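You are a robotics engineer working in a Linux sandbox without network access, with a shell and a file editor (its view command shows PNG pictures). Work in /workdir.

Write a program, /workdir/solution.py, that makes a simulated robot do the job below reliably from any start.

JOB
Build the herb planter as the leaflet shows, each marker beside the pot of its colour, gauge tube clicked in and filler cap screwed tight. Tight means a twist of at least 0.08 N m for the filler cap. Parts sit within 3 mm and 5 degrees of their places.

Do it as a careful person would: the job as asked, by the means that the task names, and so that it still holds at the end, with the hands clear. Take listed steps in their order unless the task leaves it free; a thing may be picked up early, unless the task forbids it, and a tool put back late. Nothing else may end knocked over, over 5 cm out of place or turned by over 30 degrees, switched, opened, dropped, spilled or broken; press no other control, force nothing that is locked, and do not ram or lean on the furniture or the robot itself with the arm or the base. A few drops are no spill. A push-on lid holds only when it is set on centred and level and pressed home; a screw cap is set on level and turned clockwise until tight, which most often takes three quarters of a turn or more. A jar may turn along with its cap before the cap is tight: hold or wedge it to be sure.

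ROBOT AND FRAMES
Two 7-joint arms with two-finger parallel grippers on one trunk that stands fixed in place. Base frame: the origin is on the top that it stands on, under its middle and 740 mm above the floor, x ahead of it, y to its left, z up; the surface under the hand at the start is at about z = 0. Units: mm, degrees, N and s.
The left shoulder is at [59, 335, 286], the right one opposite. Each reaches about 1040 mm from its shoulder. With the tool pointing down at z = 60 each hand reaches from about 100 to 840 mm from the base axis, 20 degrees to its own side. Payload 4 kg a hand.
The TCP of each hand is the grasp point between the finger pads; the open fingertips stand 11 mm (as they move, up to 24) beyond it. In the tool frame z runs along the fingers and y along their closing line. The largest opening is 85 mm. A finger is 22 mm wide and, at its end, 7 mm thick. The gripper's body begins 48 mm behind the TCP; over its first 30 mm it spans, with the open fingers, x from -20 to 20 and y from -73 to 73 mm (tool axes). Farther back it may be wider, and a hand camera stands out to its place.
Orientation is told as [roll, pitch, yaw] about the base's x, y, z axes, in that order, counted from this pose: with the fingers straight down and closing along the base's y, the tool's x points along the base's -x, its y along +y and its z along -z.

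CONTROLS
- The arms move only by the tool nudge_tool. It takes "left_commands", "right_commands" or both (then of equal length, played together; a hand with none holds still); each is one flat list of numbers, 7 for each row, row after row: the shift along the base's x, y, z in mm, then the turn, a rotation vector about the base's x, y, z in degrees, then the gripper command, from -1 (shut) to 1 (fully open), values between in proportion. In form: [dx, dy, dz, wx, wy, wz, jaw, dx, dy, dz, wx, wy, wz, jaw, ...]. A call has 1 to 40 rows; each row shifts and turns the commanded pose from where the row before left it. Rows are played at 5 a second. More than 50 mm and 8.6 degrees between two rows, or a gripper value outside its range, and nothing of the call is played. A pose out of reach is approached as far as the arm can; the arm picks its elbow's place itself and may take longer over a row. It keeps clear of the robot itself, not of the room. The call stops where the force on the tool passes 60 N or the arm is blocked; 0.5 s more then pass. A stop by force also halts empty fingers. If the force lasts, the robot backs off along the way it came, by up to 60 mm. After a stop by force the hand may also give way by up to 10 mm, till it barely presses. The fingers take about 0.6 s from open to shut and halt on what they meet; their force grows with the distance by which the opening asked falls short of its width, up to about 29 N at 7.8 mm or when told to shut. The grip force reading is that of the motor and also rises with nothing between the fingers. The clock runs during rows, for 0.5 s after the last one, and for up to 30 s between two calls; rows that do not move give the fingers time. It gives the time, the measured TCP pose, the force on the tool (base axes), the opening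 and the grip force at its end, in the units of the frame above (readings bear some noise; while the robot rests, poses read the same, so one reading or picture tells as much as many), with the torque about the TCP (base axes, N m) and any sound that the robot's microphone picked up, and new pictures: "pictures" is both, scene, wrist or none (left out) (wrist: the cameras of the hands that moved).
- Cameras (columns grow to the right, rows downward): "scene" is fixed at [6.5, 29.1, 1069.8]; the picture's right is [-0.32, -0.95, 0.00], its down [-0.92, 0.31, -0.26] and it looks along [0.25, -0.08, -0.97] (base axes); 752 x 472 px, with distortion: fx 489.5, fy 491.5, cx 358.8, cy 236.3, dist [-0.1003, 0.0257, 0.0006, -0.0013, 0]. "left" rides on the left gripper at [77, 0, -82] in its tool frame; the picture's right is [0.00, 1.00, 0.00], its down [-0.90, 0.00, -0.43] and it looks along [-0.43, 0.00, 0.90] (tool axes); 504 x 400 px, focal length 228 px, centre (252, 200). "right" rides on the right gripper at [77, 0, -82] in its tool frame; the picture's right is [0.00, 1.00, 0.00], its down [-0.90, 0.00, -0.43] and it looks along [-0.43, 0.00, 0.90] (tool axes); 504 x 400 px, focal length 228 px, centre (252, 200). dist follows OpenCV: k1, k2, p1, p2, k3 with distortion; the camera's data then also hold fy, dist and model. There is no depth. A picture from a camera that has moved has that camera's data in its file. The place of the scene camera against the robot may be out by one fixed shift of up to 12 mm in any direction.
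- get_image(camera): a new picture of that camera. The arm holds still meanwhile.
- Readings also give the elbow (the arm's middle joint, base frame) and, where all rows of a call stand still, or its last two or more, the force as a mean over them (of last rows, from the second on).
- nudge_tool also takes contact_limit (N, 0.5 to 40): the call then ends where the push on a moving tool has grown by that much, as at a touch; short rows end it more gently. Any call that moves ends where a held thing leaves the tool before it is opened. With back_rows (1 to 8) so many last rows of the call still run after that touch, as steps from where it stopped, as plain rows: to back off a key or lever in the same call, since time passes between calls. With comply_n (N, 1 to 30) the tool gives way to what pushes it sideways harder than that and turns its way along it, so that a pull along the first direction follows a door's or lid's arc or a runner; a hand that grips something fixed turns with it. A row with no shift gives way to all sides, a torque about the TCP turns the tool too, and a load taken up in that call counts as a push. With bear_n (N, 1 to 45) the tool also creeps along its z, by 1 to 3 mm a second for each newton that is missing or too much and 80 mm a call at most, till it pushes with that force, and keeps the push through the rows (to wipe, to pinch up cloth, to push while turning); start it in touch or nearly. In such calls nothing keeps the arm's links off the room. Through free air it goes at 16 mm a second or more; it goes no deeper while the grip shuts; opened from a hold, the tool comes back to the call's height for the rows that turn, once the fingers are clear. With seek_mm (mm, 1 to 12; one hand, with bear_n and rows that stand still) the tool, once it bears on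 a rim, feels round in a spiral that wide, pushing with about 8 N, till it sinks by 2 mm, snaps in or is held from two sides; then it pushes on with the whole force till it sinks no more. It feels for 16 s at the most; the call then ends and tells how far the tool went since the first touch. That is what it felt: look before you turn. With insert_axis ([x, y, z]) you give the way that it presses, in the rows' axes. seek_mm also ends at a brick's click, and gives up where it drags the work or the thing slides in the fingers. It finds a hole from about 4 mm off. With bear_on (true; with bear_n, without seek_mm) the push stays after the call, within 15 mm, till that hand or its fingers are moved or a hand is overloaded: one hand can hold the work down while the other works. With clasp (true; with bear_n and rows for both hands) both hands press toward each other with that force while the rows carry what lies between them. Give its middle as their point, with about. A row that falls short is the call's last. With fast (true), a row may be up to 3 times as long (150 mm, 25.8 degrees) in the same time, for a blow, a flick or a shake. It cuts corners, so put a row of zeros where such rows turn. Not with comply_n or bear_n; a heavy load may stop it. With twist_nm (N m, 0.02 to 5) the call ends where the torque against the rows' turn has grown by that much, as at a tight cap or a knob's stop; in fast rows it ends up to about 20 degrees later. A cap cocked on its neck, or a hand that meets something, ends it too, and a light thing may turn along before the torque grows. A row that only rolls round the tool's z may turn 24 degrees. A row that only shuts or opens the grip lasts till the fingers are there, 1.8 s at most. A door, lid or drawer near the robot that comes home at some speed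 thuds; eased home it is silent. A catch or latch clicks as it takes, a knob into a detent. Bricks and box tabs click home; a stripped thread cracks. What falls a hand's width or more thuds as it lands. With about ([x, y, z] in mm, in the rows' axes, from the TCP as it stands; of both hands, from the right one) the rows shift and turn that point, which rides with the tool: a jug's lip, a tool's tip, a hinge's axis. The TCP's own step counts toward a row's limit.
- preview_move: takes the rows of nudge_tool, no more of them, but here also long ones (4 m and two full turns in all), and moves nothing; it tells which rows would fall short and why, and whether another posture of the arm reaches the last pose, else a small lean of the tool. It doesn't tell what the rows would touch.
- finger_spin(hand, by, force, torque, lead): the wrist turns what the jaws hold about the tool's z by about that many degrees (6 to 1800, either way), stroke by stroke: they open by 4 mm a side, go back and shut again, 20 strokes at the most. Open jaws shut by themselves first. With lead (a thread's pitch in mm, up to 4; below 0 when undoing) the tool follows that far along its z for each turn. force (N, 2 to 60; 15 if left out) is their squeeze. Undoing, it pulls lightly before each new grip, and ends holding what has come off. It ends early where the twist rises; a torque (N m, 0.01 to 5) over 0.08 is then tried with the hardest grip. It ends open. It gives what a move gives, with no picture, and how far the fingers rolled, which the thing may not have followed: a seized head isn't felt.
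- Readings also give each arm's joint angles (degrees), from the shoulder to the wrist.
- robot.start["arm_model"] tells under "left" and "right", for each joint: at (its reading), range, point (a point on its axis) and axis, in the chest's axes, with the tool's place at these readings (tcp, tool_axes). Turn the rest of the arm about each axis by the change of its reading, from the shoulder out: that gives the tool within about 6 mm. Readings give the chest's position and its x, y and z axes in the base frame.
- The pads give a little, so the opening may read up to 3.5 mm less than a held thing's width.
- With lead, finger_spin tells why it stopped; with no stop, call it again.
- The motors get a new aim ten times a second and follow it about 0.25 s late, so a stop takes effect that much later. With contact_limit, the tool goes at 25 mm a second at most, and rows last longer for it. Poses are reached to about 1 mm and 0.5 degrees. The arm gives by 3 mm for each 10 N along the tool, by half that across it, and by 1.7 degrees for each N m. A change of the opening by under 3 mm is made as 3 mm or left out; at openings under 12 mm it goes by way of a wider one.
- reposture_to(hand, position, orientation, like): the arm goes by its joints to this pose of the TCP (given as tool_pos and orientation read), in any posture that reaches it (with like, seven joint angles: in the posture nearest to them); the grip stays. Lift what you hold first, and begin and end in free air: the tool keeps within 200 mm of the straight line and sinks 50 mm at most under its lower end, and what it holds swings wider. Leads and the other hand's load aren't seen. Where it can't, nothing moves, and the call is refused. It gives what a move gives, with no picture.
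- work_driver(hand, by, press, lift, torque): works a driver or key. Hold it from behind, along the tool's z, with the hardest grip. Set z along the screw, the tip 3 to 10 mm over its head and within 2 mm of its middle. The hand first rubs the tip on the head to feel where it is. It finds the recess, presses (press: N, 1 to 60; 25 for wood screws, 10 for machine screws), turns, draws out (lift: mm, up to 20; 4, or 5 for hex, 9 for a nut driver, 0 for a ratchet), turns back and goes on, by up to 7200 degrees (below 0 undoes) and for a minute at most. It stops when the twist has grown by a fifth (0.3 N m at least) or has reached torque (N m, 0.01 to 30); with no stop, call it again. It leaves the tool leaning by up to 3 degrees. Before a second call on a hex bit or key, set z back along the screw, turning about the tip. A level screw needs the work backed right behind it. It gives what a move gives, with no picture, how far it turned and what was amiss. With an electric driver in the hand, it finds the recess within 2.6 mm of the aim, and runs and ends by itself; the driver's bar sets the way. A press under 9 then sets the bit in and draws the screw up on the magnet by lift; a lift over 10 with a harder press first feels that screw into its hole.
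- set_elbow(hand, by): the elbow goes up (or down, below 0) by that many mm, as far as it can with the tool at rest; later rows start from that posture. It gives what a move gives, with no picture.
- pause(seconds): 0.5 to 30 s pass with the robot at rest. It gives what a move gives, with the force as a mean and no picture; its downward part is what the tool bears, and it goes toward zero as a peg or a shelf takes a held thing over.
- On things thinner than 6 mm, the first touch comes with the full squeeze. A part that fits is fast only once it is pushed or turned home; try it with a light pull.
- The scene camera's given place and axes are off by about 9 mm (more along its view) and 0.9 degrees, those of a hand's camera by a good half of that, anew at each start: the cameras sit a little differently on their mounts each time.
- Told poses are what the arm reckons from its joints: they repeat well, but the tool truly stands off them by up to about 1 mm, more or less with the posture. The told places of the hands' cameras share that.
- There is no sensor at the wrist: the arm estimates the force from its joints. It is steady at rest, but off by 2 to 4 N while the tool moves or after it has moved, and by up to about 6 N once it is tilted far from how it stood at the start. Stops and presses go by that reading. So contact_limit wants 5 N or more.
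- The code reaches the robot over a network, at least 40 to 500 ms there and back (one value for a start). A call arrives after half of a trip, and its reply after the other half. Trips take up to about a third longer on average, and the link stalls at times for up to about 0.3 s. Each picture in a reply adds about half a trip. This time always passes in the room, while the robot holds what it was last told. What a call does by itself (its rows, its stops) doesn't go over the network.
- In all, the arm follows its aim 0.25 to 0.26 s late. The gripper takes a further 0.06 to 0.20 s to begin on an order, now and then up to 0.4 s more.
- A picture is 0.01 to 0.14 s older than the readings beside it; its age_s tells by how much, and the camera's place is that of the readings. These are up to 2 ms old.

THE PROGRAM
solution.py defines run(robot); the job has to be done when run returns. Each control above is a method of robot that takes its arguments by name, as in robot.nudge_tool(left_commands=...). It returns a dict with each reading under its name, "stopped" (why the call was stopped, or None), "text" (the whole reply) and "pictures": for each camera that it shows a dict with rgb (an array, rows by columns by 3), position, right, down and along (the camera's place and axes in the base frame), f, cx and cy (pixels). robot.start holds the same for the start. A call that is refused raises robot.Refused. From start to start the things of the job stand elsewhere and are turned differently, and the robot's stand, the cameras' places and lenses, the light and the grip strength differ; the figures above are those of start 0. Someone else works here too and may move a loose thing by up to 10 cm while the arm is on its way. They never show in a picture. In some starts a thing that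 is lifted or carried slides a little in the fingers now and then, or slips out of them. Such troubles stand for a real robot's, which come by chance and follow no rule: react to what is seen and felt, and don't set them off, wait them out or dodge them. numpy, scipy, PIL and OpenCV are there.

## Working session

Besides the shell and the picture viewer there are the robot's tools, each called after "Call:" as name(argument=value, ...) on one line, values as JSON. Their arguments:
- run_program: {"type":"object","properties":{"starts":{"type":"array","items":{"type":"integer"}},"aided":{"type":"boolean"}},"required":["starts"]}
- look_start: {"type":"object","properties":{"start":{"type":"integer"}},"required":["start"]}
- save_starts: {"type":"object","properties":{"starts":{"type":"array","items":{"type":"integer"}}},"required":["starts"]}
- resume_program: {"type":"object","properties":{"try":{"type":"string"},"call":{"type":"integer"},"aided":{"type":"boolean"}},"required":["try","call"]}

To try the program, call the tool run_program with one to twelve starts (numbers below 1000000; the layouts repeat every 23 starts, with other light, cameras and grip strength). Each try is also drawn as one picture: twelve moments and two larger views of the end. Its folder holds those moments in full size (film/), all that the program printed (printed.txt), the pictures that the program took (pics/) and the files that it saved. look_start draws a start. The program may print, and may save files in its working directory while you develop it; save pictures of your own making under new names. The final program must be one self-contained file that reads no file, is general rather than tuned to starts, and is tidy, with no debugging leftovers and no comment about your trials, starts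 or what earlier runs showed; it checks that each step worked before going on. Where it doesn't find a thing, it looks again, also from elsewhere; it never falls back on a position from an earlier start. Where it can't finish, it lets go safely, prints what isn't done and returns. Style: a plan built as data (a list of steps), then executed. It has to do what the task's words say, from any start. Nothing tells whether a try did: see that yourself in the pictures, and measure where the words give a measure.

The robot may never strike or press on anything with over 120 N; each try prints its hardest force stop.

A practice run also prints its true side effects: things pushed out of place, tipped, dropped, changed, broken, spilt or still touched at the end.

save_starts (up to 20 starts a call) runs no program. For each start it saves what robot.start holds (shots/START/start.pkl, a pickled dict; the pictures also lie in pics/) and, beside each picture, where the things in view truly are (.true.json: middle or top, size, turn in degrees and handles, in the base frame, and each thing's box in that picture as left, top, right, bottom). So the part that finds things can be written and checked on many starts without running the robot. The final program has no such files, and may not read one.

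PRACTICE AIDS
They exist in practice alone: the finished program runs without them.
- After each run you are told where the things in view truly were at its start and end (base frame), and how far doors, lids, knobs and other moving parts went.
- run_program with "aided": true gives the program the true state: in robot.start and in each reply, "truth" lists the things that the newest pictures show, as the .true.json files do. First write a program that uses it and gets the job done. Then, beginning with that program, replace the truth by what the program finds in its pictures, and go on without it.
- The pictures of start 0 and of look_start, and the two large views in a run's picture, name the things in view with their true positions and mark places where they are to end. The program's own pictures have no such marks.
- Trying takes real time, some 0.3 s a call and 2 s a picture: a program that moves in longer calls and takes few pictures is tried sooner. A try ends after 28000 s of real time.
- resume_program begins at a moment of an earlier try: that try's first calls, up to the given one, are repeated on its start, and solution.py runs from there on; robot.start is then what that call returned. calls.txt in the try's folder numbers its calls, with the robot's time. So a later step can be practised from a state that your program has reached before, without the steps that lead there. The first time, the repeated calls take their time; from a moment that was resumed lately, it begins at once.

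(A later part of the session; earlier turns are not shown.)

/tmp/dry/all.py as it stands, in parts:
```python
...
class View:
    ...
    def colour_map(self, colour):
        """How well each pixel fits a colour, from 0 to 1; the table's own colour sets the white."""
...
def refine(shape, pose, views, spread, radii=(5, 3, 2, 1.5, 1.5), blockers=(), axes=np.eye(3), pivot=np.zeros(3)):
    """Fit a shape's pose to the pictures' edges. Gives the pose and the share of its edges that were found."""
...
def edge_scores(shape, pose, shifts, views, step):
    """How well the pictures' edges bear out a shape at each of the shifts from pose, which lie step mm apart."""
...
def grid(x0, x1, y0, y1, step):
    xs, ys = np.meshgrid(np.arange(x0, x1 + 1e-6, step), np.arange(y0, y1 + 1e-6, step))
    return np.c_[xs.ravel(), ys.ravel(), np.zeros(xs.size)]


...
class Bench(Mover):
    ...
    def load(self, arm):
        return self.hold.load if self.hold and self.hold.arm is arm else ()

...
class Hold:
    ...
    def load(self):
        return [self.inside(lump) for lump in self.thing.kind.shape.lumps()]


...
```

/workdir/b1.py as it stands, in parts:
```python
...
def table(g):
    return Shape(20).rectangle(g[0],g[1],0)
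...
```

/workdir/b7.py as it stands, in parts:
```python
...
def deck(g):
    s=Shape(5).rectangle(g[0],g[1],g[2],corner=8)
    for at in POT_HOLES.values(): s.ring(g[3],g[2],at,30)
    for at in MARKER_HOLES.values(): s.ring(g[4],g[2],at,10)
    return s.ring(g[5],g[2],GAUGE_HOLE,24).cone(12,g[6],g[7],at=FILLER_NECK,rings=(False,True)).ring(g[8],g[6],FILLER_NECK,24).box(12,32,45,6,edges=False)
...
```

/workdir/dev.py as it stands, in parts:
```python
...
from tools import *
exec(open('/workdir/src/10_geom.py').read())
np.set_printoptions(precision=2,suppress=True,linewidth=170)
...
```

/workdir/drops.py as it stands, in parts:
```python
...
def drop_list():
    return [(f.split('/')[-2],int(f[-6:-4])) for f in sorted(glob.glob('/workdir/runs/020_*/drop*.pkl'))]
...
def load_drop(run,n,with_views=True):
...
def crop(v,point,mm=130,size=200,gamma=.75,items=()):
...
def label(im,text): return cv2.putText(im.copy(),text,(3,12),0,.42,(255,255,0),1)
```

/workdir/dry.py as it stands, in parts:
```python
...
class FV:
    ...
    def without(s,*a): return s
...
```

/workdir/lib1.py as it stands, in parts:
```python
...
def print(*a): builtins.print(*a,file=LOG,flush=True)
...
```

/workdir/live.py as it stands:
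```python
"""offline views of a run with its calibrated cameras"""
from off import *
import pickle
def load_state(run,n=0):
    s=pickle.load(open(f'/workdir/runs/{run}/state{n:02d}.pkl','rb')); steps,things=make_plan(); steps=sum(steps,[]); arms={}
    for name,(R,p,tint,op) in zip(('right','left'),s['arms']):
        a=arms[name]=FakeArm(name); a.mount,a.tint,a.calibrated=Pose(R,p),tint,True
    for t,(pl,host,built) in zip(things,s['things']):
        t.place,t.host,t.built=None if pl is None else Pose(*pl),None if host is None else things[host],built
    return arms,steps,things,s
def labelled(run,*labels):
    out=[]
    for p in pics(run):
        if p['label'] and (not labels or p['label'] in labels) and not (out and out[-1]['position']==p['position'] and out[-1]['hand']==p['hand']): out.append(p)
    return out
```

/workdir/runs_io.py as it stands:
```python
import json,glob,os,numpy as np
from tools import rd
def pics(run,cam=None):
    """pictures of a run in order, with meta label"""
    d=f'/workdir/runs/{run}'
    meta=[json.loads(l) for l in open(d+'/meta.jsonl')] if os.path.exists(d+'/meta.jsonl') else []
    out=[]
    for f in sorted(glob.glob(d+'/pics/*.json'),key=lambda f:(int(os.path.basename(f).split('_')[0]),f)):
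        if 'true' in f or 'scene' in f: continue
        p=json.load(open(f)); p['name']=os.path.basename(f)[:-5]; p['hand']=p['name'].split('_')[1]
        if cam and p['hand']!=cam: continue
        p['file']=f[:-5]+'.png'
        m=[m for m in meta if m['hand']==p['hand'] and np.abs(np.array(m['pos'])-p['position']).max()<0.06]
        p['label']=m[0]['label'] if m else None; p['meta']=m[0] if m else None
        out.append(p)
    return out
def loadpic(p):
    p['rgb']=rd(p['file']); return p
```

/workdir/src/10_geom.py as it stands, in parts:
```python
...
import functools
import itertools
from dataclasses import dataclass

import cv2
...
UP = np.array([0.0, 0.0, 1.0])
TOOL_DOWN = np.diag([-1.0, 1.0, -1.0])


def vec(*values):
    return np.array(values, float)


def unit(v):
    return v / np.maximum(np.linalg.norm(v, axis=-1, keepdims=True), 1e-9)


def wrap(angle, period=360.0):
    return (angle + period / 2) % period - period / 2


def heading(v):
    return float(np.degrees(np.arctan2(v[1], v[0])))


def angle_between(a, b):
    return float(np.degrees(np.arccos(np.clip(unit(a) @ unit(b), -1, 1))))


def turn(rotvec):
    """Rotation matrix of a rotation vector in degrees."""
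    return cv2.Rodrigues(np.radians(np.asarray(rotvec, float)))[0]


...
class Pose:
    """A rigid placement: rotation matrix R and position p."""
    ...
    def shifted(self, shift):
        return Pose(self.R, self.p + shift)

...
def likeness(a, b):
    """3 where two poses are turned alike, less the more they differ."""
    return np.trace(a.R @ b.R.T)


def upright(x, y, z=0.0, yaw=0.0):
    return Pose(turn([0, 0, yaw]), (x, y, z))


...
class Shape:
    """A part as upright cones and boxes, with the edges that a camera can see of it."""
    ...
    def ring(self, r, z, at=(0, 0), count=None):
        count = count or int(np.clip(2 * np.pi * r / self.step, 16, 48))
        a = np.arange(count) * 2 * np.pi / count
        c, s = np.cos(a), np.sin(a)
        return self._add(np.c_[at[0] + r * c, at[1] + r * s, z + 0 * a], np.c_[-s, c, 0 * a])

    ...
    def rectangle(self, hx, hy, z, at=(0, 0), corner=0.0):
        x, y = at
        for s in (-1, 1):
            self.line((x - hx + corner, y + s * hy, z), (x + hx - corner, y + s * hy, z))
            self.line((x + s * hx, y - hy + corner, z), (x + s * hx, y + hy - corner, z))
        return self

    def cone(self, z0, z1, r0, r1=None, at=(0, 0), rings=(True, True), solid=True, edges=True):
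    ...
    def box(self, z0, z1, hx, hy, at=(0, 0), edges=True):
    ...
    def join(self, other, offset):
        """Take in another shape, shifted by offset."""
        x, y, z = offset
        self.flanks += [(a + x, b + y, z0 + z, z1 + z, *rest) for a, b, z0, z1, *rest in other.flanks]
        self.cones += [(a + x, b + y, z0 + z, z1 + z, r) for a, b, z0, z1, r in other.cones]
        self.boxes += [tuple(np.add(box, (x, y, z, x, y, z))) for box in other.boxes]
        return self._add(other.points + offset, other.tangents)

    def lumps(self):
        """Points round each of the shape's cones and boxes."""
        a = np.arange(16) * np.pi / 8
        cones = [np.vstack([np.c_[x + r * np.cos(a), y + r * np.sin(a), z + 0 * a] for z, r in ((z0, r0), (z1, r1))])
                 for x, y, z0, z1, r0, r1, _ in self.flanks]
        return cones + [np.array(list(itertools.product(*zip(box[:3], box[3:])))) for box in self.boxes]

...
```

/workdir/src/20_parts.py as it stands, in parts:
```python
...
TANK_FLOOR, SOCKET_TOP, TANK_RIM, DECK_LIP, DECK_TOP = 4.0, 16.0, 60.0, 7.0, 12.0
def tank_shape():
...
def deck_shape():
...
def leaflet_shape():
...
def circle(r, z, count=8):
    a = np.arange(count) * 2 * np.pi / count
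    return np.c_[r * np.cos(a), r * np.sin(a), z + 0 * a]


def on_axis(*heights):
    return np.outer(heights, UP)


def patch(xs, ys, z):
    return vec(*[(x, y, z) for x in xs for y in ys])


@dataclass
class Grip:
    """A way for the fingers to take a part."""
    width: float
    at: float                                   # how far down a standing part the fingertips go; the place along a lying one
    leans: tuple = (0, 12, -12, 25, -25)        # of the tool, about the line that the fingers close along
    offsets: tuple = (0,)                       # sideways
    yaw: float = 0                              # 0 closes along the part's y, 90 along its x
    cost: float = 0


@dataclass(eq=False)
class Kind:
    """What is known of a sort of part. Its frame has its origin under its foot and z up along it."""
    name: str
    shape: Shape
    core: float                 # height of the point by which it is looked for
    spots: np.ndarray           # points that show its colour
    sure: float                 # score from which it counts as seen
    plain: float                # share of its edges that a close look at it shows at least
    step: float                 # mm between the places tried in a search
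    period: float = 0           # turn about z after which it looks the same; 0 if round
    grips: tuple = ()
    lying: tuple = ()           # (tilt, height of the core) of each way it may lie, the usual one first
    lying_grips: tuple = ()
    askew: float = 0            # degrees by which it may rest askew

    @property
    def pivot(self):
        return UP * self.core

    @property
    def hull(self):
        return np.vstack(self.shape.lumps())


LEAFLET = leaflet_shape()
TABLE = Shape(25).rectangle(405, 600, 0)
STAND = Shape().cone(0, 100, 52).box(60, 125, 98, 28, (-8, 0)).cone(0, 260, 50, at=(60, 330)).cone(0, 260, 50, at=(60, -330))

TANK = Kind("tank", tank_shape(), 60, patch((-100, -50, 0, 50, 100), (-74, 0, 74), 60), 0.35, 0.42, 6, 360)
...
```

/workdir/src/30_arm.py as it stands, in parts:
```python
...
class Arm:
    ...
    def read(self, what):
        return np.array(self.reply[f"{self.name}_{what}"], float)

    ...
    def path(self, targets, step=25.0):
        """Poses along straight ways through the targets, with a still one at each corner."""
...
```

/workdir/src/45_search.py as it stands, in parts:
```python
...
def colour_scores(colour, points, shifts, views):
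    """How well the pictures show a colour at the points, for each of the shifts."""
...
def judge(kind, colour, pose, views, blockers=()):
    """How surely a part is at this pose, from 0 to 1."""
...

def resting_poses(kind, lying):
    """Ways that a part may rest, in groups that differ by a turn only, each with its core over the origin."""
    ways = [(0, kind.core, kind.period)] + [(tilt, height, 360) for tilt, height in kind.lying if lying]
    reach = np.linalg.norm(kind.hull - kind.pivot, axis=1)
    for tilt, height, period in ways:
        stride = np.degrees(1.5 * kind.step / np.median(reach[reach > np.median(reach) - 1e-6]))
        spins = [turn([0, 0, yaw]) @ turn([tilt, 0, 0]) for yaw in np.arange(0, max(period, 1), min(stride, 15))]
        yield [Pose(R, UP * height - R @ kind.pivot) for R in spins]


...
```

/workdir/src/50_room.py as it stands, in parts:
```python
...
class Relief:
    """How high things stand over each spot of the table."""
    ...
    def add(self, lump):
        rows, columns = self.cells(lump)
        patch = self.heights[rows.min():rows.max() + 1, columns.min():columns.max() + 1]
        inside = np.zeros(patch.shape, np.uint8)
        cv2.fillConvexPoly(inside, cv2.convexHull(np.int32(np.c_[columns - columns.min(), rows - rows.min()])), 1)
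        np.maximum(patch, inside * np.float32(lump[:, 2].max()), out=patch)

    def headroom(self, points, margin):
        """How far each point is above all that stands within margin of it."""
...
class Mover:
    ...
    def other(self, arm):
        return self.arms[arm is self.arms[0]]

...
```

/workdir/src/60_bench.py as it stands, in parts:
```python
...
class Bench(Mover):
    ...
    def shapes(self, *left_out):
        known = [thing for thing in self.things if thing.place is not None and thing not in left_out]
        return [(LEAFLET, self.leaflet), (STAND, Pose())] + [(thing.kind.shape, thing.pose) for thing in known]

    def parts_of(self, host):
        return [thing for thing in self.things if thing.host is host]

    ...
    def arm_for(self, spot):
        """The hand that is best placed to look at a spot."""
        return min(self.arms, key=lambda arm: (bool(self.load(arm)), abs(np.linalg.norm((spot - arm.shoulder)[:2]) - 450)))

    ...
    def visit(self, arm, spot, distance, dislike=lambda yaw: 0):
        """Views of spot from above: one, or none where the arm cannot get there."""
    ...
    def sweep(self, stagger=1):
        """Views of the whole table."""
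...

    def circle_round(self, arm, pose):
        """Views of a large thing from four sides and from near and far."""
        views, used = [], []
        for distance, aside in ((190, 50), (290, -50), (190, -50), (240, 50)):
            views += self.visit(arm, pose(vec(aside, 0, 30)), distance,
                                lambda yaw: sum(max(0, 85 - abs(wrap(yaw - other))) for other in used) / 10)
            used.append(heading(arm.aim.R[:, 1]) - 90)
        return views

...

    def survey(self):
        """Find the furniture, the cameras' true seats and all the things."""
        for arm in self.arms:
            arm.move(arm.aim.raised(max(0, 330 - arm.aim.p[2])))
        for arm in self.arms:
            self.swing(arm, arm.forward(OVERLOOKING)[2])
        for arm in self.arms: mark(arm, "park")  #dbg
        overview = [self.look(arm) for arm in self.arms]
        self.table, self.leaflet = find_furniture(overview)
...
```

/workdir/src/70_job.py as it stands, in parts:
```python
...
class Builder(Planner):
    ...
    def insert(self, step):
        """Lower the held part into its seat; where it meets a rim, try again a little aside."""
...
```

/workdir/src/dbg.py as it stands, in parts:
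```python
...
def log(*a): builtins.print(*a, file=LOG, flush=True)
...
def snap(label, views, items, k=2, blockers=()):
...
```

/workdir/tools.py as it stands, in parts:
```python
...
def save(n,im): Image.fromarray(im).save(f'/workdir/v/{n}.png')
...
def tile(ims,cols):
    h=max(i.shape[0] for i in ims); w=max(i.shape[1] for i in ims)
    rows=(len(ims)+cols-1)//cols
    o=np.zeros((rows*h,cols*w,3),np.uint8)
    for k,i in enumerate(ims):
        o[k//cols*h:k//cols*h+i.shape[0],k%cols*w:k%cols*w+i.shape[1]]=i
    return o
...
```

View /workdir/v/a.png

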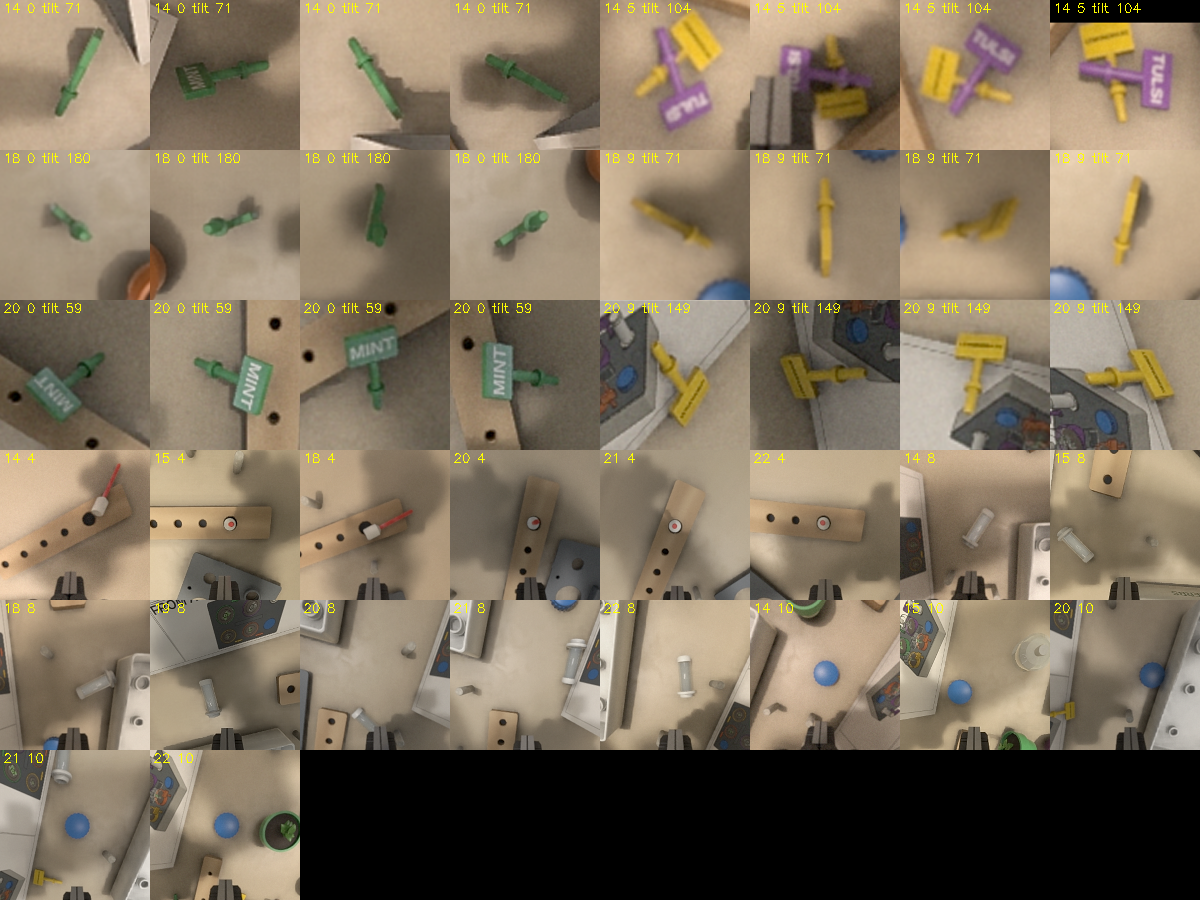

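```bash
cd /workdir && python3 - <<'E'
import json,glob,collections
c=collections.Counter()
for d in glob.glob('shots/*'):
    seen=set()
    for f in glob.glob(d+'/pics/*.true.json'):
        for t in json.load(open(f))['things']:
            seen.add((t['name'].split()[-1],t['tilt'],t['centre'][2],t['centre'][0]))
    for s in seen: c[s[:3]]+=1
print(len(glob.glob('shots/*')),sorted(c.items()))
E
grep -h "gather.*\(marker\|tube\|float\|wick\|dome\)" runs/0{15,17,19,20}_*/log.txt | grep -v rack | awk '{ for(i=1;i<=NF;i++) if($i=="|"){print $2,$3,$(i-1); next}; print $2,$3,$NF }' | sed 's/ [01]\.[0-9]* / /; s/green \|purple \|yellow \|orange //' | awk '{print $1, ($NF<10?0:$NF)}' | sort | uniq -c | sort -k2,2 -k1,1nr | head -30; cat resurvey.py | head -30
```

```text
26 [(('deck', 0, 16.0), 26), (('dome', 0, 29.0), 79), (('marker', 0, 28.0), 67), (('marker', 0, 33.0), 8), (('marker', 4, 32.0), 3), (('marker', 74, 10.0), 1), (('pot', 0, 36.0), 101), (('tank', 0, 30.0), 26), (('wick', 0, 23.0), 101)]
     29 dome 0
     26 float 0
     57 gauge 95
      5 gauge 0
    101 marker 0
      1 marker 100
      1 marker 76
      1 marker 94
     42 wick 0
     11 wick 90
"""python3 resurvey.py RUN: survey offline on the recorded pictures; writes runs/RUN/state00.pkl if missing"""
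import resource
from runs_io import *
text=open('/workdir/dry.py').read()
exec(text.split("class FV:")[0])
def resurvey(run_):
    global LOG
    LOG=open('/tmp/dry/%s_survey.txt'%run_,'w')
    queue={h:[p for p in pics(run_,h) if p['label'] in ('park','visit')] for h in ('left','right')}
    queue={h:[p for i,p in enumerate(q) if i==0 or p['position']!=q[i-1]['position']] for h,q in queue.items()}
    queue={h:[p for i,p in enumerate(q) if i==0 or p['label']!='park'] for h,q in queue.items()}
    def look(self,arm):
        return View(arm,loadpic(dict(queue[arm.name].pop(0))))
    Bench.look=look
    _visit=Bench.visit
    Bench.visit=lambda self,arm,*a,**k: _visit(self,arm,*a,**k) if queue[arm.name] else []
    steps,things=make_plan(); b=Builder(Counted(Fake()),things); t0=time.process_time()
    b.survey(); Bench.visit=_visit
    print(run_,'cpu %.0f'%(time.process_time()-t0),'MB',resource.getrusage(0).ru_maxrss//1024,'missing',[str(t) for t in things if t.place is None])
    f='/workdir/runs/%s/state00.pkl'%run_
    if not os.path.exists(f): pickle.dump(state_of(b),open(f,'wb'))
    return b
if __name__=='__main__':
    for r in sys.argv[1:]: resurvey(r)
```

```bash
cd /workdir && python3 - <<'E'
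def sub(f,a,b,n=1):
    s=open(f).read(); assert s.count(a)>=1,(f,a); open(f,'w').write(s.replace(a,b) if n==0 else s.replace(a,b,n))
s=open('src/20_parts.py').read()
i=s.index('@dataclass\nclass Grip')
s=s[:i]+'''@dataclass
class Grip:
    """A way for the fingers to take a part."""
    width: float
    at: float                                   # how far down a standing part the fingertips go; the place along a lying one
    leans: tuple = (0, 12, -12, 25, -25)        # of the tool over a standing part, about the line that the fingers close along
    offsets: tuple = (0,)                       # sideways
    across: int = None                          # the part's axis that the fingers close along, where it is not round
    cost: float = 0


@dataclass(eq=False)
class Kind:
    """What is known of a sort of part. Its frame has its origin under its foot and z up along it."""
    name: str
    shape: Shape
    core: float                 # height of the point by which it is looked for
    spots: np.ndarray           # points that show its colour
    sure: float                 # score from which it counts as seen
    plain: float                # share of its edges that a close look at it shows at least
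    step: float                 # mm between the places tried in a search
    period: float = 0           # turn about z after which it looks the same; 0 if round
    grips: tuple = ()
    lying: tuple = ()           # tilt and roll of each way that it may lie on a flat top
    lying_grips: tuple = ()
    askew: float = 0            # degrees by which it may stand askew
    slender: bool = False       # whether it may also come to rest propped at any angle

    @property
    def pivot(self):
        return UP * self.core

    @functools.cached_property
    def hull(self):
        return np.vstack(self.shape.lumps())

    @functools.cached_property
    def skin(self):
        """Points all over the part."""
        rings = [circle(r, z, 16) + (x, y, 0) for x, y, z0, z1, r0, r1, _ in self.shape.flanks
                 for r, z in np.linspace((r0, z0), (r1, z1), int((z1 - z0) / 3) + 2)]
        return np.vstack(rings + [self.shape.points])

    def resting(self, R):
        """The pose, turned by R, in which the part touches the table with its core over the origin."""
        return Pose(R, -(R @ self.pivot) * (1, 1, 0) - UP * (self.hull @ R[2]).min() * (R[2, 2] < 0.99))


LEAFLET = leaflet_shape()
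TABLE = Shape(25).rectangle(405, 600, 0)
STAND = Shape().cone(0, 100, 52).box(60, 125, 98, 28, (-8, 0)).cone(0, 260, 50, at=(60, 330)).cone(0, 260, 50, at=(60, -330))

TANK = Kind("tank", tank_shape(), 60, patch((-100, -50, 0, 50, 100), (-74, 0, 74), 60), 0.35, 0.42, 6, 360)
DECK = Kind("deck", deck_shape(), 12, patch((-105, -30, 50, 105), (-78, -8, 8, 78), 12), 0.3, 0.45, 6, 360,
            grips=(Grip(12, 16, (0, 10, -10, 20, -20, 30, -30)),))
FLOAT_RACK = Kind("float rack", Shape(6).box(0, 14, 125, 24.7), 14, patch(range(-112, 113, 32), (-17, 17), 14), 0.3, 0.3, 5, 180)
MARKER_RACK = Kind("marker rack", Shape(6).box(0, 19, 111, 15.7), 19, patch(range(-98, 99, 28), (-9, 9), 19), 0.3, 0.3, 5, 180)
WICK = Kind("wick", Shape(2.5).cone(1, 44.5, 6), 30, on_axis(25, 33, 39, 44), 0.3, 0.36, 2, grips=(Grip(12, 26),),
            lying=((90, 0),), lying_grips=(Grip(12, 33), Grip(12, 12, cost=1), Grip(44, 23, across=2, cost=2)))
FLOAT = Kind("float", Shape(2.5).cone(0, 19, 9).cone(19, 25, 9, 3, rings=(False, False)).cone(25, 79.6, 2.8, rings=(False, True)),
             58, on_axis(30, 40, 50, 60, 70, 77), 0.3, 0.42, 2, grips=(Grip(5.6, 60),), slender=True,
             lying=((90, 0), (96, 0)), lying_grips=(Grip(5.6, 62), Grip(5.6, 44, cost=0.2), Grip(18, 12, cost=0.3)))
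CAP = Kind("filler cap", Shape(3).cone(0, 15.3, 20.3), 8, circle(13, 12), 0.35, 0.41, 3,
           grips=(Grip(40.6, 4.5, (0,)), Grip(40.6, 4.5, (12, -12), cost=3)))
TUBE = Kind("gauge tube", Shape(2.5).cone(0, 6.5, 9.4, 10.5, rings=(True, False)).cone(6.5, 10.2, 14.7)
            .cone(10.2, 56, 10.3, rings=(False, False)).cone(56, 64.4, 10.6), 33, on_axis(4, 9, 20, 33, 45, 60), 0.45, 0.3, 2.5,
            grips=(Grip(21, 44),), lying=((94.5, 0), (180, 0)),
            lying_grips=(Grip(20.4, 40), Grip(20.4, 28, cost=1), Grip(64.4, 32, across=2, cost=2)))
POT = Kind("pot", Shape(4).cone(0, 28.4, 19.7, 25).ring(7, 0).cone(28.4, 46.2, 28.5).ring(25.2, 46.2)
           .cone(46.2, 71, 12.3, rings=(False, False), solid=False, edges=False), 30, circle(27, 45, 12), 0.35, 0.48, 3,
           grips=(Grip(57, 34, (0, 12, -12, 24, -24, 34, -34)),),
           lying=((72.5, 0), (89, 0), (123, 0), (180, 0)), lying_grips=(Grip(57, 38),))
DOME = Kind("dome", Shape(3).cone(0, 38, 24.2).cone(38, 44.5, 24.2, 15.5, rings=(False, False), edges=False).cone(44.5, 57, 6.8),
            25, np.vstack([circle(14, 20, 6), on_axis(50, 56)]), 0.3, 0.29, 2.5, grips=(Grip(13.6, 46),),
            lying=((90, 0), (131, 0)), lying_grips=(Grip(48.4, 24), Grip(13.6, 60, cost=0.5)))
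MARKER = Kind("marker", Shape(2).cone(0, 15, 2.8, rings=(True, False)).cone(15, 17.5, 5.5)
              .cone(17.5, 37.4, 2.8, rings=(False, False)).box(37.4, 54.4, 14.8, 2.4), 46,
              np.vstack([vec((-11, 0, 42), (11, 0, 42), (-11, 0, 51), (11, 0, 51)), on_axis(5, 16, 28, 46)]), 0.3, 0.42, 2, 180,
              grips=(Grip(4.8, 40, (0, 10, -10), (0, 4, -4)), Grip(4.8, 44, (0, 9, -9, 18, -18, 28, -28), (0, 4, -4), cost=0.5),
                     Grip(29.6, 39, offsets=(0, 5, -5), across=0, cost=1)),
              lying=((72, 90), (94.6, 0), (180, 0)), askew=3, slender=True,
              lying_grips=(Grip(4.8, 47, across=1), Grip(29.6, 46, across=0), Grip(5.6, 28, cost=0.7), Grip(5.6, 3, cost=1),
                           Grip(11, 16, cost=2), Grip(54.4, 27, across=2, cost=2)))
'''
open('src/20_parts.py','w').write(s)

s=open('src/45_search.py').read()
i=s.index('def resting_poses')
s=s[:i]+'''def turned_poses(kind, tilt, roll=0.0, sparse=1.0):
    """Resting poses with this tilt, turn by turn about the upright."""
    reach = np.linalg.norm(kind.hull - kind.pivot, axis=1)
    stride = sparse * min(np.degrees(1.5 * kind.step / np.median(reach[reach > np.median(reach) - 1e-6])), 15)
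    yaws = np.arange(0, 360 if 0 < tilt < 180 else max(kind.period, 1), stride)
    return [kind.resting(turn([0, 0, yaw]) @ turn([tilt, 0, 0]) @ turn([0, 0, roll])) for yaw in yaws]


def propped_poses(kind):
    """Poses turned every way, each with its core at the origin."""
    poses = [pose for tilt in range(15, 180, 15) for roll in np.arange(0, max(kind.period, 1), 30)
             for pose in turned_poses(kind, tilt, roll, 1.5 / np.sin(np.radians(tilt)))]
    return [Pose(pose.R, -pose.R @ kind.pivot) for pose in poses]


def candidates(kind, colour, views, poses, places, count, least=0.35):
    """The poses, shifted to the places, that the pictures' colours and edges bear out best."""
    telling = poses[0](kind.spots if len(poses) == 1 else kind.pivot[None])
    near = np.vstack([part[colour_scores(colour, telling, part, views) > least]
                      for part in np.array_split(places, len(places) // 8000 + 1)])
    rough, picked = [], []
    for pose in poses:
        tints = colour_scores(colour, pose(kind.spots), near, views)
        best = np.argsort(-tints)[:min((tints > least).sum(), 12000 // len(poses))]
        if len(best):
            scores = edge_scores(kind.shape, pose, near[best], views, kind.step) * np.sqrt(tints[best])
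            rough += [(scores[i], pose.shifted(near[best[i]])) for i in np.argsort(-scores)[:40 * count]]
    for score, pose in sorted(rough, key=lambda entry: -entry[0]):
        if len(picked) < 3 + 3 * count and not any(
                np.linalg.norm(pose(kind.pivot) - other(kind.pivot)) < 5 * kind.step and likeness(pose, other) > 2.7 for other in picked):
            picked.append(pose)
    return picked


def fitted(kind, colour, pose, views, blockers, free=False):
    """A candidate fitted to the pictures, as it rests or free to turn any way, with its score."""
    lies, results = pose.tilt > 1, []
    spread = (4, 4, 4, 6, 6, 6) if free else (4, 4, 2, 0, 0, 8 if kind.period or lies else 0)
    for along in (0, -6, 6) if lies and not free else (0,):
        own = refine(kind.shape, pose.shifted(along * pose.R[:, 2] * (1, 1, 0)), views, spread, (4,) * 3 * free + (4, 3, 2, 1.5),
                     blockers, pivot=kind.pivot)[0]
        results.append((judge(kind, colour, own, views, blockers), own))
    return max(results, key=first)


def distinct(kind, sightings):
    """The best sighting at each place, best first."""
    kept = []
    for score, pose in sorted(sightings, key=first, reverse=True):
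        if all(np.linalg.norm(pose(kind.pivot) - other(kind.pivot)) > 7 * kind.step for _, other in kept):
            kept.append((score, pose))
    return kept
'''
s=s.replace("for score, pose in sorted(rough, key=lambda entry: -entry[0]):","for _, pose in sorted(rough, key=first, reverse=True):")
open('src/45_search.py','w').write(s)
sub('src/10_geom.py','''def unit(v):''','''def first(entry):
    return entry[0]


def unit(v):''')
E
grep -n "\bfirst\b" src/[2-9]*.py | grep -v "key=first" | cut -c1-170
```

```text
src/30_arm.py:97:        for first in range(0, len(poses), 40):
src/30_arm.py:99:            for pose in poses[first:first + 40]:
src/30_arm.py:102:            if picture and first + 40 >= len(poses):
src/45_search.py:82:    """The best sighting at each place, best first."""
src/50_room.py:107:            (first, first_strain), (last, strain) = arm.inverse(start) if up else (arm.joints, 0), arm.inverse(end)
src/50_room.py:108:            detour = [STRETCHED + (first + share * (last - first)) * vec(1, 0, 0, 0, 0, 0, 1) for share in shares]
src/50_room.py:109:            if (max(first_strain, strain) < 1.3 and self.is_free(arm, first, relief, load) and self.is_free(arm, last, relief, load)
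src/50_room.py:110:                    and self.way_is_free(arm, [first, *detour, last], relief, load)):
src/60_bench.py:112:        first = group[0]
src/60_bench.py:113:        kind, racks = first.kind, [thing for thing in self.things if thing.kind in (FLOAT_RACK, MARKER_RACK)]
src/60_bench.py:114:        others = self.shapes(*group, *self.parts_of(first), *racks * (first not in racks), *self.things[:2] * bool(floor))
src/60_bench.py:116:        found = search(kind, first.colour, views, self.places(first, around, floor), len(group), lying, others)
src/65_grasp.py:113:        """The ways to pick a thing up from a pose, each with its cost, the best first."""
src/65_grasp.py:133:        """Spots on the table with room all round, the roomiest and nearest first."""
src/65_grasp.py:163:        """How to hold a thing, and where to set it down first if no hold takes it to one of the goals."""
src/80_plan.py:20:    """The leaflet's steps in their order, in stages, and all the things on the table, the easiest to see first."""
```

```bash
cd /workdir && python3 - <<'E'
def sub(f,a,b,n=1):
    s=open(f).read(); assert s.count(a)>=1,(f,a); open(f,'w').write(s.replace(a,b) if n==0 else s.replace(a,b,n))
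sub('src/10_geom.py','''def first(entry):
    return entry[0]


''','')
sub('src/10_geom.py','import itertools\n','import itertools\nimport operator\n')
sub('src/10_geom.py','''TOOL_DOWN = np.diag([-1.0, 1.0, -1.0])
''','''TOOL_DOWN = np.diag([-1.0, 1.0, -1.0])
RATING = operator.itemgetter(0)         # of a tuple that begins with a score or a cost
''')
sub('src/45_search.py','key=first','key=RATING',0)
s=open('src/60_bench.py').read()
i,j=s.index('    def circle_round('),s.index('    def survey(')
s=s[:i]+'''    def look_round(self, arm, stations):
        """Views from as many sides as there are stations, each a spot and the distance to keep from it."""
        views, used = [], []
        for spot, distance in stations:
            views += self.visit(arm, spot, distance, lambda yaw: sum(max(0, 85 - abs(wrap(yaw - other))) for other in used) / 10)
            used.append(heading(arm.aim.R[:, 1]) - 90)
        return views

    def circle_round(self, arm, pose):
        """Views of a large thing from four sides and from near and far."""
        stations = ((190, 50), (290, -50), (190, -50), (240, 50))
        return self.look_round(arm, [(pose(vec(aside, 0, 30)), distance) for distance, aside in stations])

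    def places(self, thing, region=None, floor=None):
        """Spots where a thing may rest: on the floor of another thing or on the table, within a circle or anywhere."""
        if floor:
            spots = floor.pose(grid(-108, 108, -82, 82, thing.kind.step) + UP * (DECK_TOP if floor.kind is DECK else TANK_FLOOR))
        else:
            spots = self.table(grid(-395, 395, -590, 590, thing.kind.step)) + UP * (thing.built and thing.pose.p[2])
        return spots if region is None else spots[np.linalg.norm((spots - region[0])[:, :2], axis=1) < region[1]]

    def credit(self, kind, pose):
        """How far a sighting at this pose is to be believed."""
        return 0.7 ** sum(kind is other and np.linalg.norm(pose(kind.pivot) - spot) < 15 for other, spot in self.ghosts)

    def blockers(self, group, floor=None):
        """The shapes that may hide like things, which may well stand in a rack or on the given floor."""
        racks = [thing for thing in self.things if thing.kind in (FLOAT_RACK, MARKER_RACK)]
        return self.shapes(*group, *self.parts_of(group[0]), *racks * (group[0] not in racks), *self.things[:2] * bool(floor))

    def sightings(self, group, views, lying, region=None, floor=None):
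        """Poses at which like things show in what the other things leave free of the pictures, each with its score."""
        kind, colour, others = group[0].kind, group[0].colour, self.blockers(group, floor)
        clear, places = [view.without(others) for view in views], self.places(group[0], region, floor)
        furniture = Relief(self.table, [(LEAFLET, self.leaflet)])
        found = [fitted(kind, colour, pose, views, others) for way in ((0, 0), *lying) * bool(len(places))
                 for pose in candidates(kind, colour, clear, turned_poses(kind, *way), places, len(group))]
        return [(score * self.credit(kind, pose), pose) for score, pose in found
                if furniture.headroom(pose(on_axis(0, kind.core)), 0).min() > -12]

    def gather(self, things, views):
        """Look for things all over the table in the pictures; gives those that were not surely seen."""
        doubtful = []
        for (kind, _), group in itertools.groupby(things, lambda thing: (thing.kind, thing.colour)):
            group = list(group)
            found = distinct(kind, self.sightings(group, views, kind.lying[:kind in (TUBE, MARKER)]))
            if kind.lying and sum(score > kind.sure for score, _ in found) < len(group):
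                found = distinct(kind, self.sightings(group, views, kind.lying))
            for view in views:
                view.cache.clear()
            log("   gather", group[0], ' | '.join('%.2f %s %.0f %.0f' % (s, p.p, p.yaw, p.tilt) for s, p in found[:len(group) + 1]))  #dbg
            for thing, (score, pose) in zip(group, found + [(0, None)] * len(group)):
                if score > kind.sure or (thing.place is None and score > 0.6 * kind.sure):
                    thing.place = pose
                if score <= kind.sure:
                    doubtful.append(thing)
        return doubtful

    def best_sighting(self, thing, views, region):
        """The likeliest pose of a thing that may have come to rest in any way, with its score."""
        kind, colour, (tank, deck) = thing.kind, thing.colour, self.things[:2]
        floors = (None, deck if deck.built else tank)[:1 + bool(kind.grips and kind is not DECK)]
        found = [entry for floor in floors for entry in self.sightings([thing], views, kind.lying, region, floor)]
        loose = [pose for _, pose in sorted(found, key=RATING, reverse=True)[:5 * bool(kind.lying)]]
        if kind.slender:
            alike = [(other.kind.shape, other.pose) for other in self.things
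                     if other.colour == colour and other is not thing and other.place is not None]
            places = np.vstack([self.places(thing, region) + UP * z for z in range(3, 62, 3)])
            loose += candidates(kind, colour, [view.without(alike) for view in views], propped_poses(kind), places, 2, 0.6)
        relief, others = self.relief(thing), self.blockers([thing])
        found = [(score * (1 - 0.3 * (relief.headroom(pose(kind.skin), 0).min() < -8 and pose.tilt > 30)), pose) for score, pose in found]
        for score, pose in (fitted(kind, colour, pose, views, others, free=True) for pose in loose):
            if -14 < relief.headroom(pose(kind.skin), 0).min() < 6:
                found.append((0.88 * score * self.credit(kind, pose), pose))
        for view in views:
            view.cache.clear()
        self.seen = sorted(found, key=RATING, reverse=True)  #dbg
        log("   sighted", thing, len(views), ' | '.join('%.2f %s %.0f %.0f' % (s, p(kind.pivot), p.yaw, p.tilt) for s, p in self.seen[:3]))  #dbg
        return max(found, key=RATING, default=(0, None))

    def hunt(self, thing, around):
        """Look for a thing near a point, then all over the table, and make sure of it from close by; tells if it was seen."""
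        kind, spot, views = thing.kind, around * (1, 1, 0), []
        for stagger in (0, 0, 1, -1):
            views += self.sweep(stagger) if stagger else self.look_round(self.arm_for(spot), [(spot, 330)] * (2 + bool(views)))
            score, pose = self.best_sighting(thing, views, None if stagger else (spot, 240))
            if score > 0.6 * kind.sure:
                near = pose(kind.pivot)
                close = self.look_round(self.arm_for(near), [(near, 190 + np.ptp(kind.hull[:, 0]) / 2)] * 4)
                score, pose = self.best_sighting(thing, close + views * (len(close) < 3), (near, 50))
                if score > min(kind.sure, kind.plain):
                    thing.place = pose
                    snap("hunt_%s" % thing, close, [(thing.kind.shape, thing.pose)])  #dbg
                    return True
                self.ghosts.append((kind, near))
        return False

'''+s[j:]
open('src/60_bench.py','w').write(s)
E
cat > /tmp/t1.py <<'E'
import sys; sys.path.insert(0,'/workdir')
from drops import *
import off
off.log=lambda *a:None
out={}; only=sys.argv[2:]; part=int(sys.argv[1])
for k,(run,n) in enumerate(drop_list()):
    if k%2!=part: continue
    b,thing,_,spot,T=load_drop(run,n,False)
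    if only and thing.kind.name.split()[-1] not in only: continue
    b,thing,views,spot,T=load_drop(run,n); kind=thing.kind; t0=time.process_time()
    score,pose=b.best_sighting(thing,views,(spot,240))
    mid=UP*(kind.hull[:,2].max()/2)
    out[run,n]=[(s,p.R,p.p) for s,p in b.seen[:3]]
    if pose is None: print(kind.name[-6:],run[-2:],n,'NONE',T and T['centre']); continue
    alt=[s for s,p in b.seen if np.linalg.norm(p(mid)-pose(mid))>6 or angle_between(p.R[:,2],pose.R[:,2])>15]
    print(kind.name[-6:],run[-2:],n,'v%d %.2f/%.2f'%(len(views),score,alt[0] if alt else 0),'tilt %.0f'%pose.tilt,'z %.0f'%pose(kind.hull)[:,2].min(),*(['| true',T['tilt'],'err',(pose(mid)-T['centre']).round().astype(int)] if T else []),'%.0fs'%(time.process_time()-t0),flush=True)
pickle.dump(out,open('/tmp/t1_%d.pkl'%part,'wb'))
E
(timeout 550 python3 /tmp/t1.py 0 > /tmp/a0.txt 2>&1 & timeout 550 python3 /tmp/t1.py 1 > /tmp/a1.txt 2>&1; wait); cat /tmp/a0.txt /tmp/a1.txt | sort | cut -c1-110 | head -120
```

```text
deck 14 15 v4 0.79/0.37 tilt 0 z -0 | true 0 err [0 0 0] 1s
deck 15 15 v4 0.87/0.50 tilt 0 z 0 | true 0 err [1 0 0] 1s
deck 20 15 v4 0.85/0.55 tilt 0 z -0 | true 0 err [-1  1  0] 1s
deck 21 15 v4 0.86/0.49 tilt 0 z 0 | true 0 err [0 1 0] 1s
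deck 22 15 v4 0.83/0.48 tilt 0 z -0 | true 0 err [-1  0  0] 1s
dome 14 13 v4 0.69/0.63 tilt 0 z -0 | true 0 err [-1 -1 -1] 3s
dome 14 2 v4 0.47/0.26 tilt 3 z -1 | true 0 err [ 0  0 -1] 4s
dome 14 7 v4 0.49/0.44 tilt 0 z -1 | true 0 err [-1  0 -1] 4s
dome 15 13 v4 0.51/0.34 tilt 0 z -0 | true 0 err [ 0  0 -1] 3s
dome 15 2 v4 0.66/0.33 tilt 0 z 0 4s
dome 15 7 v4 0.63/0.61 tilt 0 z -1 | true 0 err [ 1  0 -2] 3s
dome 18 2 v4 0.54/0.32 tilt 0 z -0 4s
dome 18 7 v4 0.50/0.45 tilt 0 z 1 | true 0 err [129 -10   1] 3s
dome 19 13 v4 0.60/0.57 tilt 0 z -0 | true 0 err [209  50  -1] 3s
dome 19 2 v4 0.63/0.32 tilt 0 z -0 | true 0 err [ 0  0 -1] 4s
dome 19 7 v4 0.61/0.60 tilt 0 z 1 | true 0 err [-1  0  0] 3s
dome 20 13 v4 0.51/0.49 tilt 137 z -2 | true 131 err [-1 -1  1] 3s
dome 20 2 v4 0.55/0.34 tilt 0 z -1 | true 0 err [-1  1 -2] 7s
dome 20 7 v4 0.49/0.25 tilt 0 z 0 | true 0 err [-2  0  0] 4s
dome 21 13 v4 0.60/0.48 tilt 0 z -0 | true 90 err [ 101 -111    3] 3s
dome 21 2 v4 0.48/0.28 tilt 131 z -4 | true 131 err [ 0  2 -2] 4s
dome 21 7 v4 0.60/0.53 tilt 0 z -0 | true 0 err [-1  1 -1] 3s
dome 22 13 v4 0.09/0.08 tilt 0 z 1 | true 0 err [387 149   0] 3s
dome 22 2 v4 0.60/0.31 tilt 0 z -1 | true 0 err [ 0  0 -1] 6s
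dome 22 7 v4 0.25/0.20 tilt 90 z -0 | true 0 err [-27 163  -5] 4s
e tube 14 8 v4 0.52/0.34 tilt 95 z -1 5s
e tube 15 8 v4 0.66/0.46 tilt 95 z -1 6s
e tube 18 8 v4 0.59/0.39 tilt 95 z -0 6s
e tube 19 8 v4 0.62/0.45 tilt 94 z -1 5s
e tube 20 8 v4 0.56/0.37 tilt 95 z -0 5s
e tube 21 8 v4 0.55/0.40 tilt 94 z 0 5s
e tube 22 8 v4 0.61/0.38 tilt 95 z -1 6s
er cap 14 10 v4 0.78/0.00 tilt 0 z -2 0s
er cap 15 10 v4 0.87/0.00 tilt 0 z -1 0s
er cap 20 10 v4 0.84/0.07 tilt 0 z -2 0s
er cap 21 10 v4 0.82/0.00 tilt 0 z -1 0s
er cap 22 10 v4 0.84/0.00 tilt 0 z -3 0s
float 14 4 v4 0.68/0.46 tilt 107 z 3 6s
float 15 4 v4 0.75/0.21 tilt 0 z 2 2s
float 18 4 v4 0.70/0.49 tilt 98 z 14 5s
float 20 4 v4 0.86/0.00 tilt 0 z 3 2s
float 21 4 v4 0.62/0.00 tilt 0 z 2 1s
float 22 4 v4 0.70/0.00 tilt 0 z 1 1s
marker 14 0 v4 0.74/0.59 tilt 72 z 0 | true 71 err [-1 -1  0] 11s
marker 14 14 v4 0.66/0.52 tilt 0 z -0 8s
marker 14 5 v4 0.45/0.43 tilt 72 z -1 | true 104 err [-12 -25   1] 14s
marker 15 0 v4 0.69/0.48 tilt 95 z 0 | true 95 err [1 1 0] 12s
marker 15 14 v4 0.63/0.42 tilt 130 z 5 12s
marker 15 5 v4 0.59/0.49 tilt 95 z -1 | true 95 err [ 1  0 -2] 10s
marker 15 9 v4 0.67/0.48 tilt 95 z -1 | true 95 err [ 1  2 -1] 13s
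marker 18 0 v4 0.71/0.41 tilt 180 z 0 | true 180 err [-1  0 -1] 11s
marker 18 5 v4 0.66/0.43 tilt 0 z 0 | true 0 err [0 0 0] 7s
marker 18 9 v4 0.73/0.53 tilt 72 z -0 | true 71 err [0 0 0] 9s
marker 19 0 v4 0.74/0.54 tilt 0 z 3 | true 0 err [ 1  0 -3] 10s
marker 19 14 v4 0.71/0.51 tilt 95 z -0 9s
marker 19 5 v4 0.73/0.49 tilt 95 z -1 | true 95 err [ 1  0 -1] 11s
marker 19 9 v4 0.70/0.62 tilt 0 z 0 | true 0 err [ 1 -1 -5] 9s
marker 20 0 v4 0.47/0.40 tilt 0 z -0 | true 59 err [-6 -1 11] 14s
marker 20 14 v4 0.45/0.36 tilt 95 z 1 9s
marker 20 5 v4 0.67/0.64 tilt 95 z 2 | true 95 err [-2  0  1] 14s
marker 20 9 v4 0.63/0.41 tilt 150 z -2 | true 149 err [-1  0 -3] 13s
marker 21 0 v4 0.72/0.52 tilt 95 z -1 | true 95 err [-1  1 -1] 15s
marker 21 14 v4 0.65/0.64 tilt 95 z 2 12s
marker 21 5 v4 0.80/0.52 tilt 0 z -0 | true 0 err [ 0  2 -1] 7s
marker 21 9 v4 0.71/0.64 tilt 95 z 1 | true 95 err [0 1 0] 13s
marker 22 0 v4 0.66/0.59 tilt 95 z 1 | true 95 err [-1 -2  1] 12s
marker 22 14 v4 0.72/0.60 tilt 95 z 1 12s
marker 22 5 v4 0.67/0.53 tilt 95 z -1 | true 95 err [-1 -2 -1] 11s
marker 22 9 v4 0.70/0.51 tilt 95 z -1 | true 95 err [-1 -1 -1] 14s
pot 14 1 v4 0.79/0.54 tilt 0 z -0 | true 0 err [ 0 -1 -1] 9s
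pot 14 12 v4 0.48/0.24 tilt 123 z -0 | true 123 err [-1  0  1] 5s
pot 14 6 v4 0.45/0.36 tilt 123 z -1 | true 123 err [ 0 -1 -1] 6s
pot 15 1 v4 0.75/0.34 tilt 72 z -1 | true 72 err [ 1  0 -2] 7s
pot 15 12 v4 0.68/0.45 tilt 89 z -1 | true 88 err [ 0  1 -2] 5s
pot 18 1 v4 0.80/0.45 tilt 72 z -1 | true 72 err [ 0  0 -2] 7s
pot 18 6 v4 0.50/0.43 tilt 0 z 1 | true 180 err [ 0 -1  0] 5s
pot 19 1 v4 0.70/0.36 tilt 73 z -1 | true 73 err [ 2  0 -1] 6s
pot 19 12 v4 0.81/0.63 tilt 0 z -0 | true 0 err [ 1  0 -1] 5s
pot 19 6 v4 0.65/0.45 tilt 72 z -1 | true 72 err [-2  0 -2] 5s
pot 20 1 v4 0.72/0.31 tilt 73 z -1 | true 72 err [-2  1 -2] 7s
pot 20 12 v4 0.67/0.39 tilt 123 z -2 | true 123 err [-2  2 -2] 5s
pot 20 6 v4 0.72/0.52 tilt 72 z -2 | true 72 err [ 0  1 -2] 6s
pot 21 1 v4 0.82/0.60 tilt 0 z 0 | true 0 err [0 2 0] 7s
pot 21 12 v4 0.53/0.27 tilt 72 z -1 | true 72 err [-1  2 -1] 5s
pot 21 6 v4 0.69/0.40 tilt 72 z -2 | true 72 err [-3  0 -2] 5s
pot 22 12 v4 0.67/0.34 tilt 123 z 0 | true 123 err [0 0 0] 5s
pot 22 6 v4 0.85/0.58 tilt 0 z 0 | true 0 err [0 0 0] 5s
wick 14 11 v4 0.35/0.35 tilt 90 z 1 | true 0 err [-48 -80 -16] 2s
wick 14 3 v4 0.60/0.20 tilt 0 z 3 | true 0 err [0 0 1] 2s
wick 15 11 v4 0.70/0.68 tilt 0 z 2 | true 0 err [1 0 0] 2s
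wick 15 3 v4 0.70/0.37 tilt 0 z 1 | true 0 err [ 1  0 -1] 3s
wick 18 3 v4 0.53/0.39 tilt 0 z 2 | true 0 err [ 0 -1  1] 3s
wick 19 11 v4 0.73/0.46 tilt 0 z 1 | true 0 err [ 0 -1 -1] 2s
wick 19 3 v4 0.69/0.00 tilt 0 z 2 | true 0 err [1 0 0] 1s
wick 20 11 v4 0.62/0.59 tilt 0 z 2 | true 0 err [  64 -154    0] 1s
wick 20 3 v4 0.55/0.45 tilt 0 z 1 | true 0 err [ 0  1 -1] 3s
wick 21 11 v4 0.71/0.62 tilt 0 z 1 | true 0 err [ -45 -210   -1] 1s
wick 21 3 v4 0.57/0.43 tilt 0 z 1 | true 0 err [-3  0 -1] 3s
wick 22 11 v4 0.46/0.45 tilt 90 z -0 | true 0 err [ 24 124 -17] 2s
wick 22 3 v4 0.57/0.35 tilt 0 z 1 | true 0 err [ 0  0 -1] 2s
```

```bash
cd /workdir && cat > /tmp/v3.py <<'E'
import sys; sys.path.insert(0,'/workdir')
from drops import *
out={**pickle.load(open('/tmp/t1_0.pkl','rb')),**pickle.load(open('/tmp/t1_1.pkl','rb'))}
ims=[]
for a in sys.argv[1:]:
    r,n=a.split(':'); run='020_start'+r; n=int(n)
    b,thing,views,spot,T=load_drop(run,n); s,R,p=out[run,n][0]; pose=Pose(R,p)
    at=vec(*T['centre']) if T and thing.kind in (WICK,DOME) else pose(thing.kind.pivot)
    for v in (views*4)[:4]:
        ims.append(label(crop(v,at,100,150,items=[(thing.kind.shape,pose)]),'%s %.2f'%(a,s)))
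    for v in (views*4)[:4]:
        v2=copy.copy(v); v2.rgb=np.dstack([v.colour_map(thing.colour)*255,v.colour_map(thing.colour)*255*v.without(b.blockers([thing])).clear,80*v.without(b.blockers([thing])).clear]); ims.append(crop(v2,at,100,150,1))
save('a',tile(ims,8))
E
python3 /tmp/v3.py 14:5 20:0 20:14 14:11 22:11 22:7
```

```text
(no output)
```

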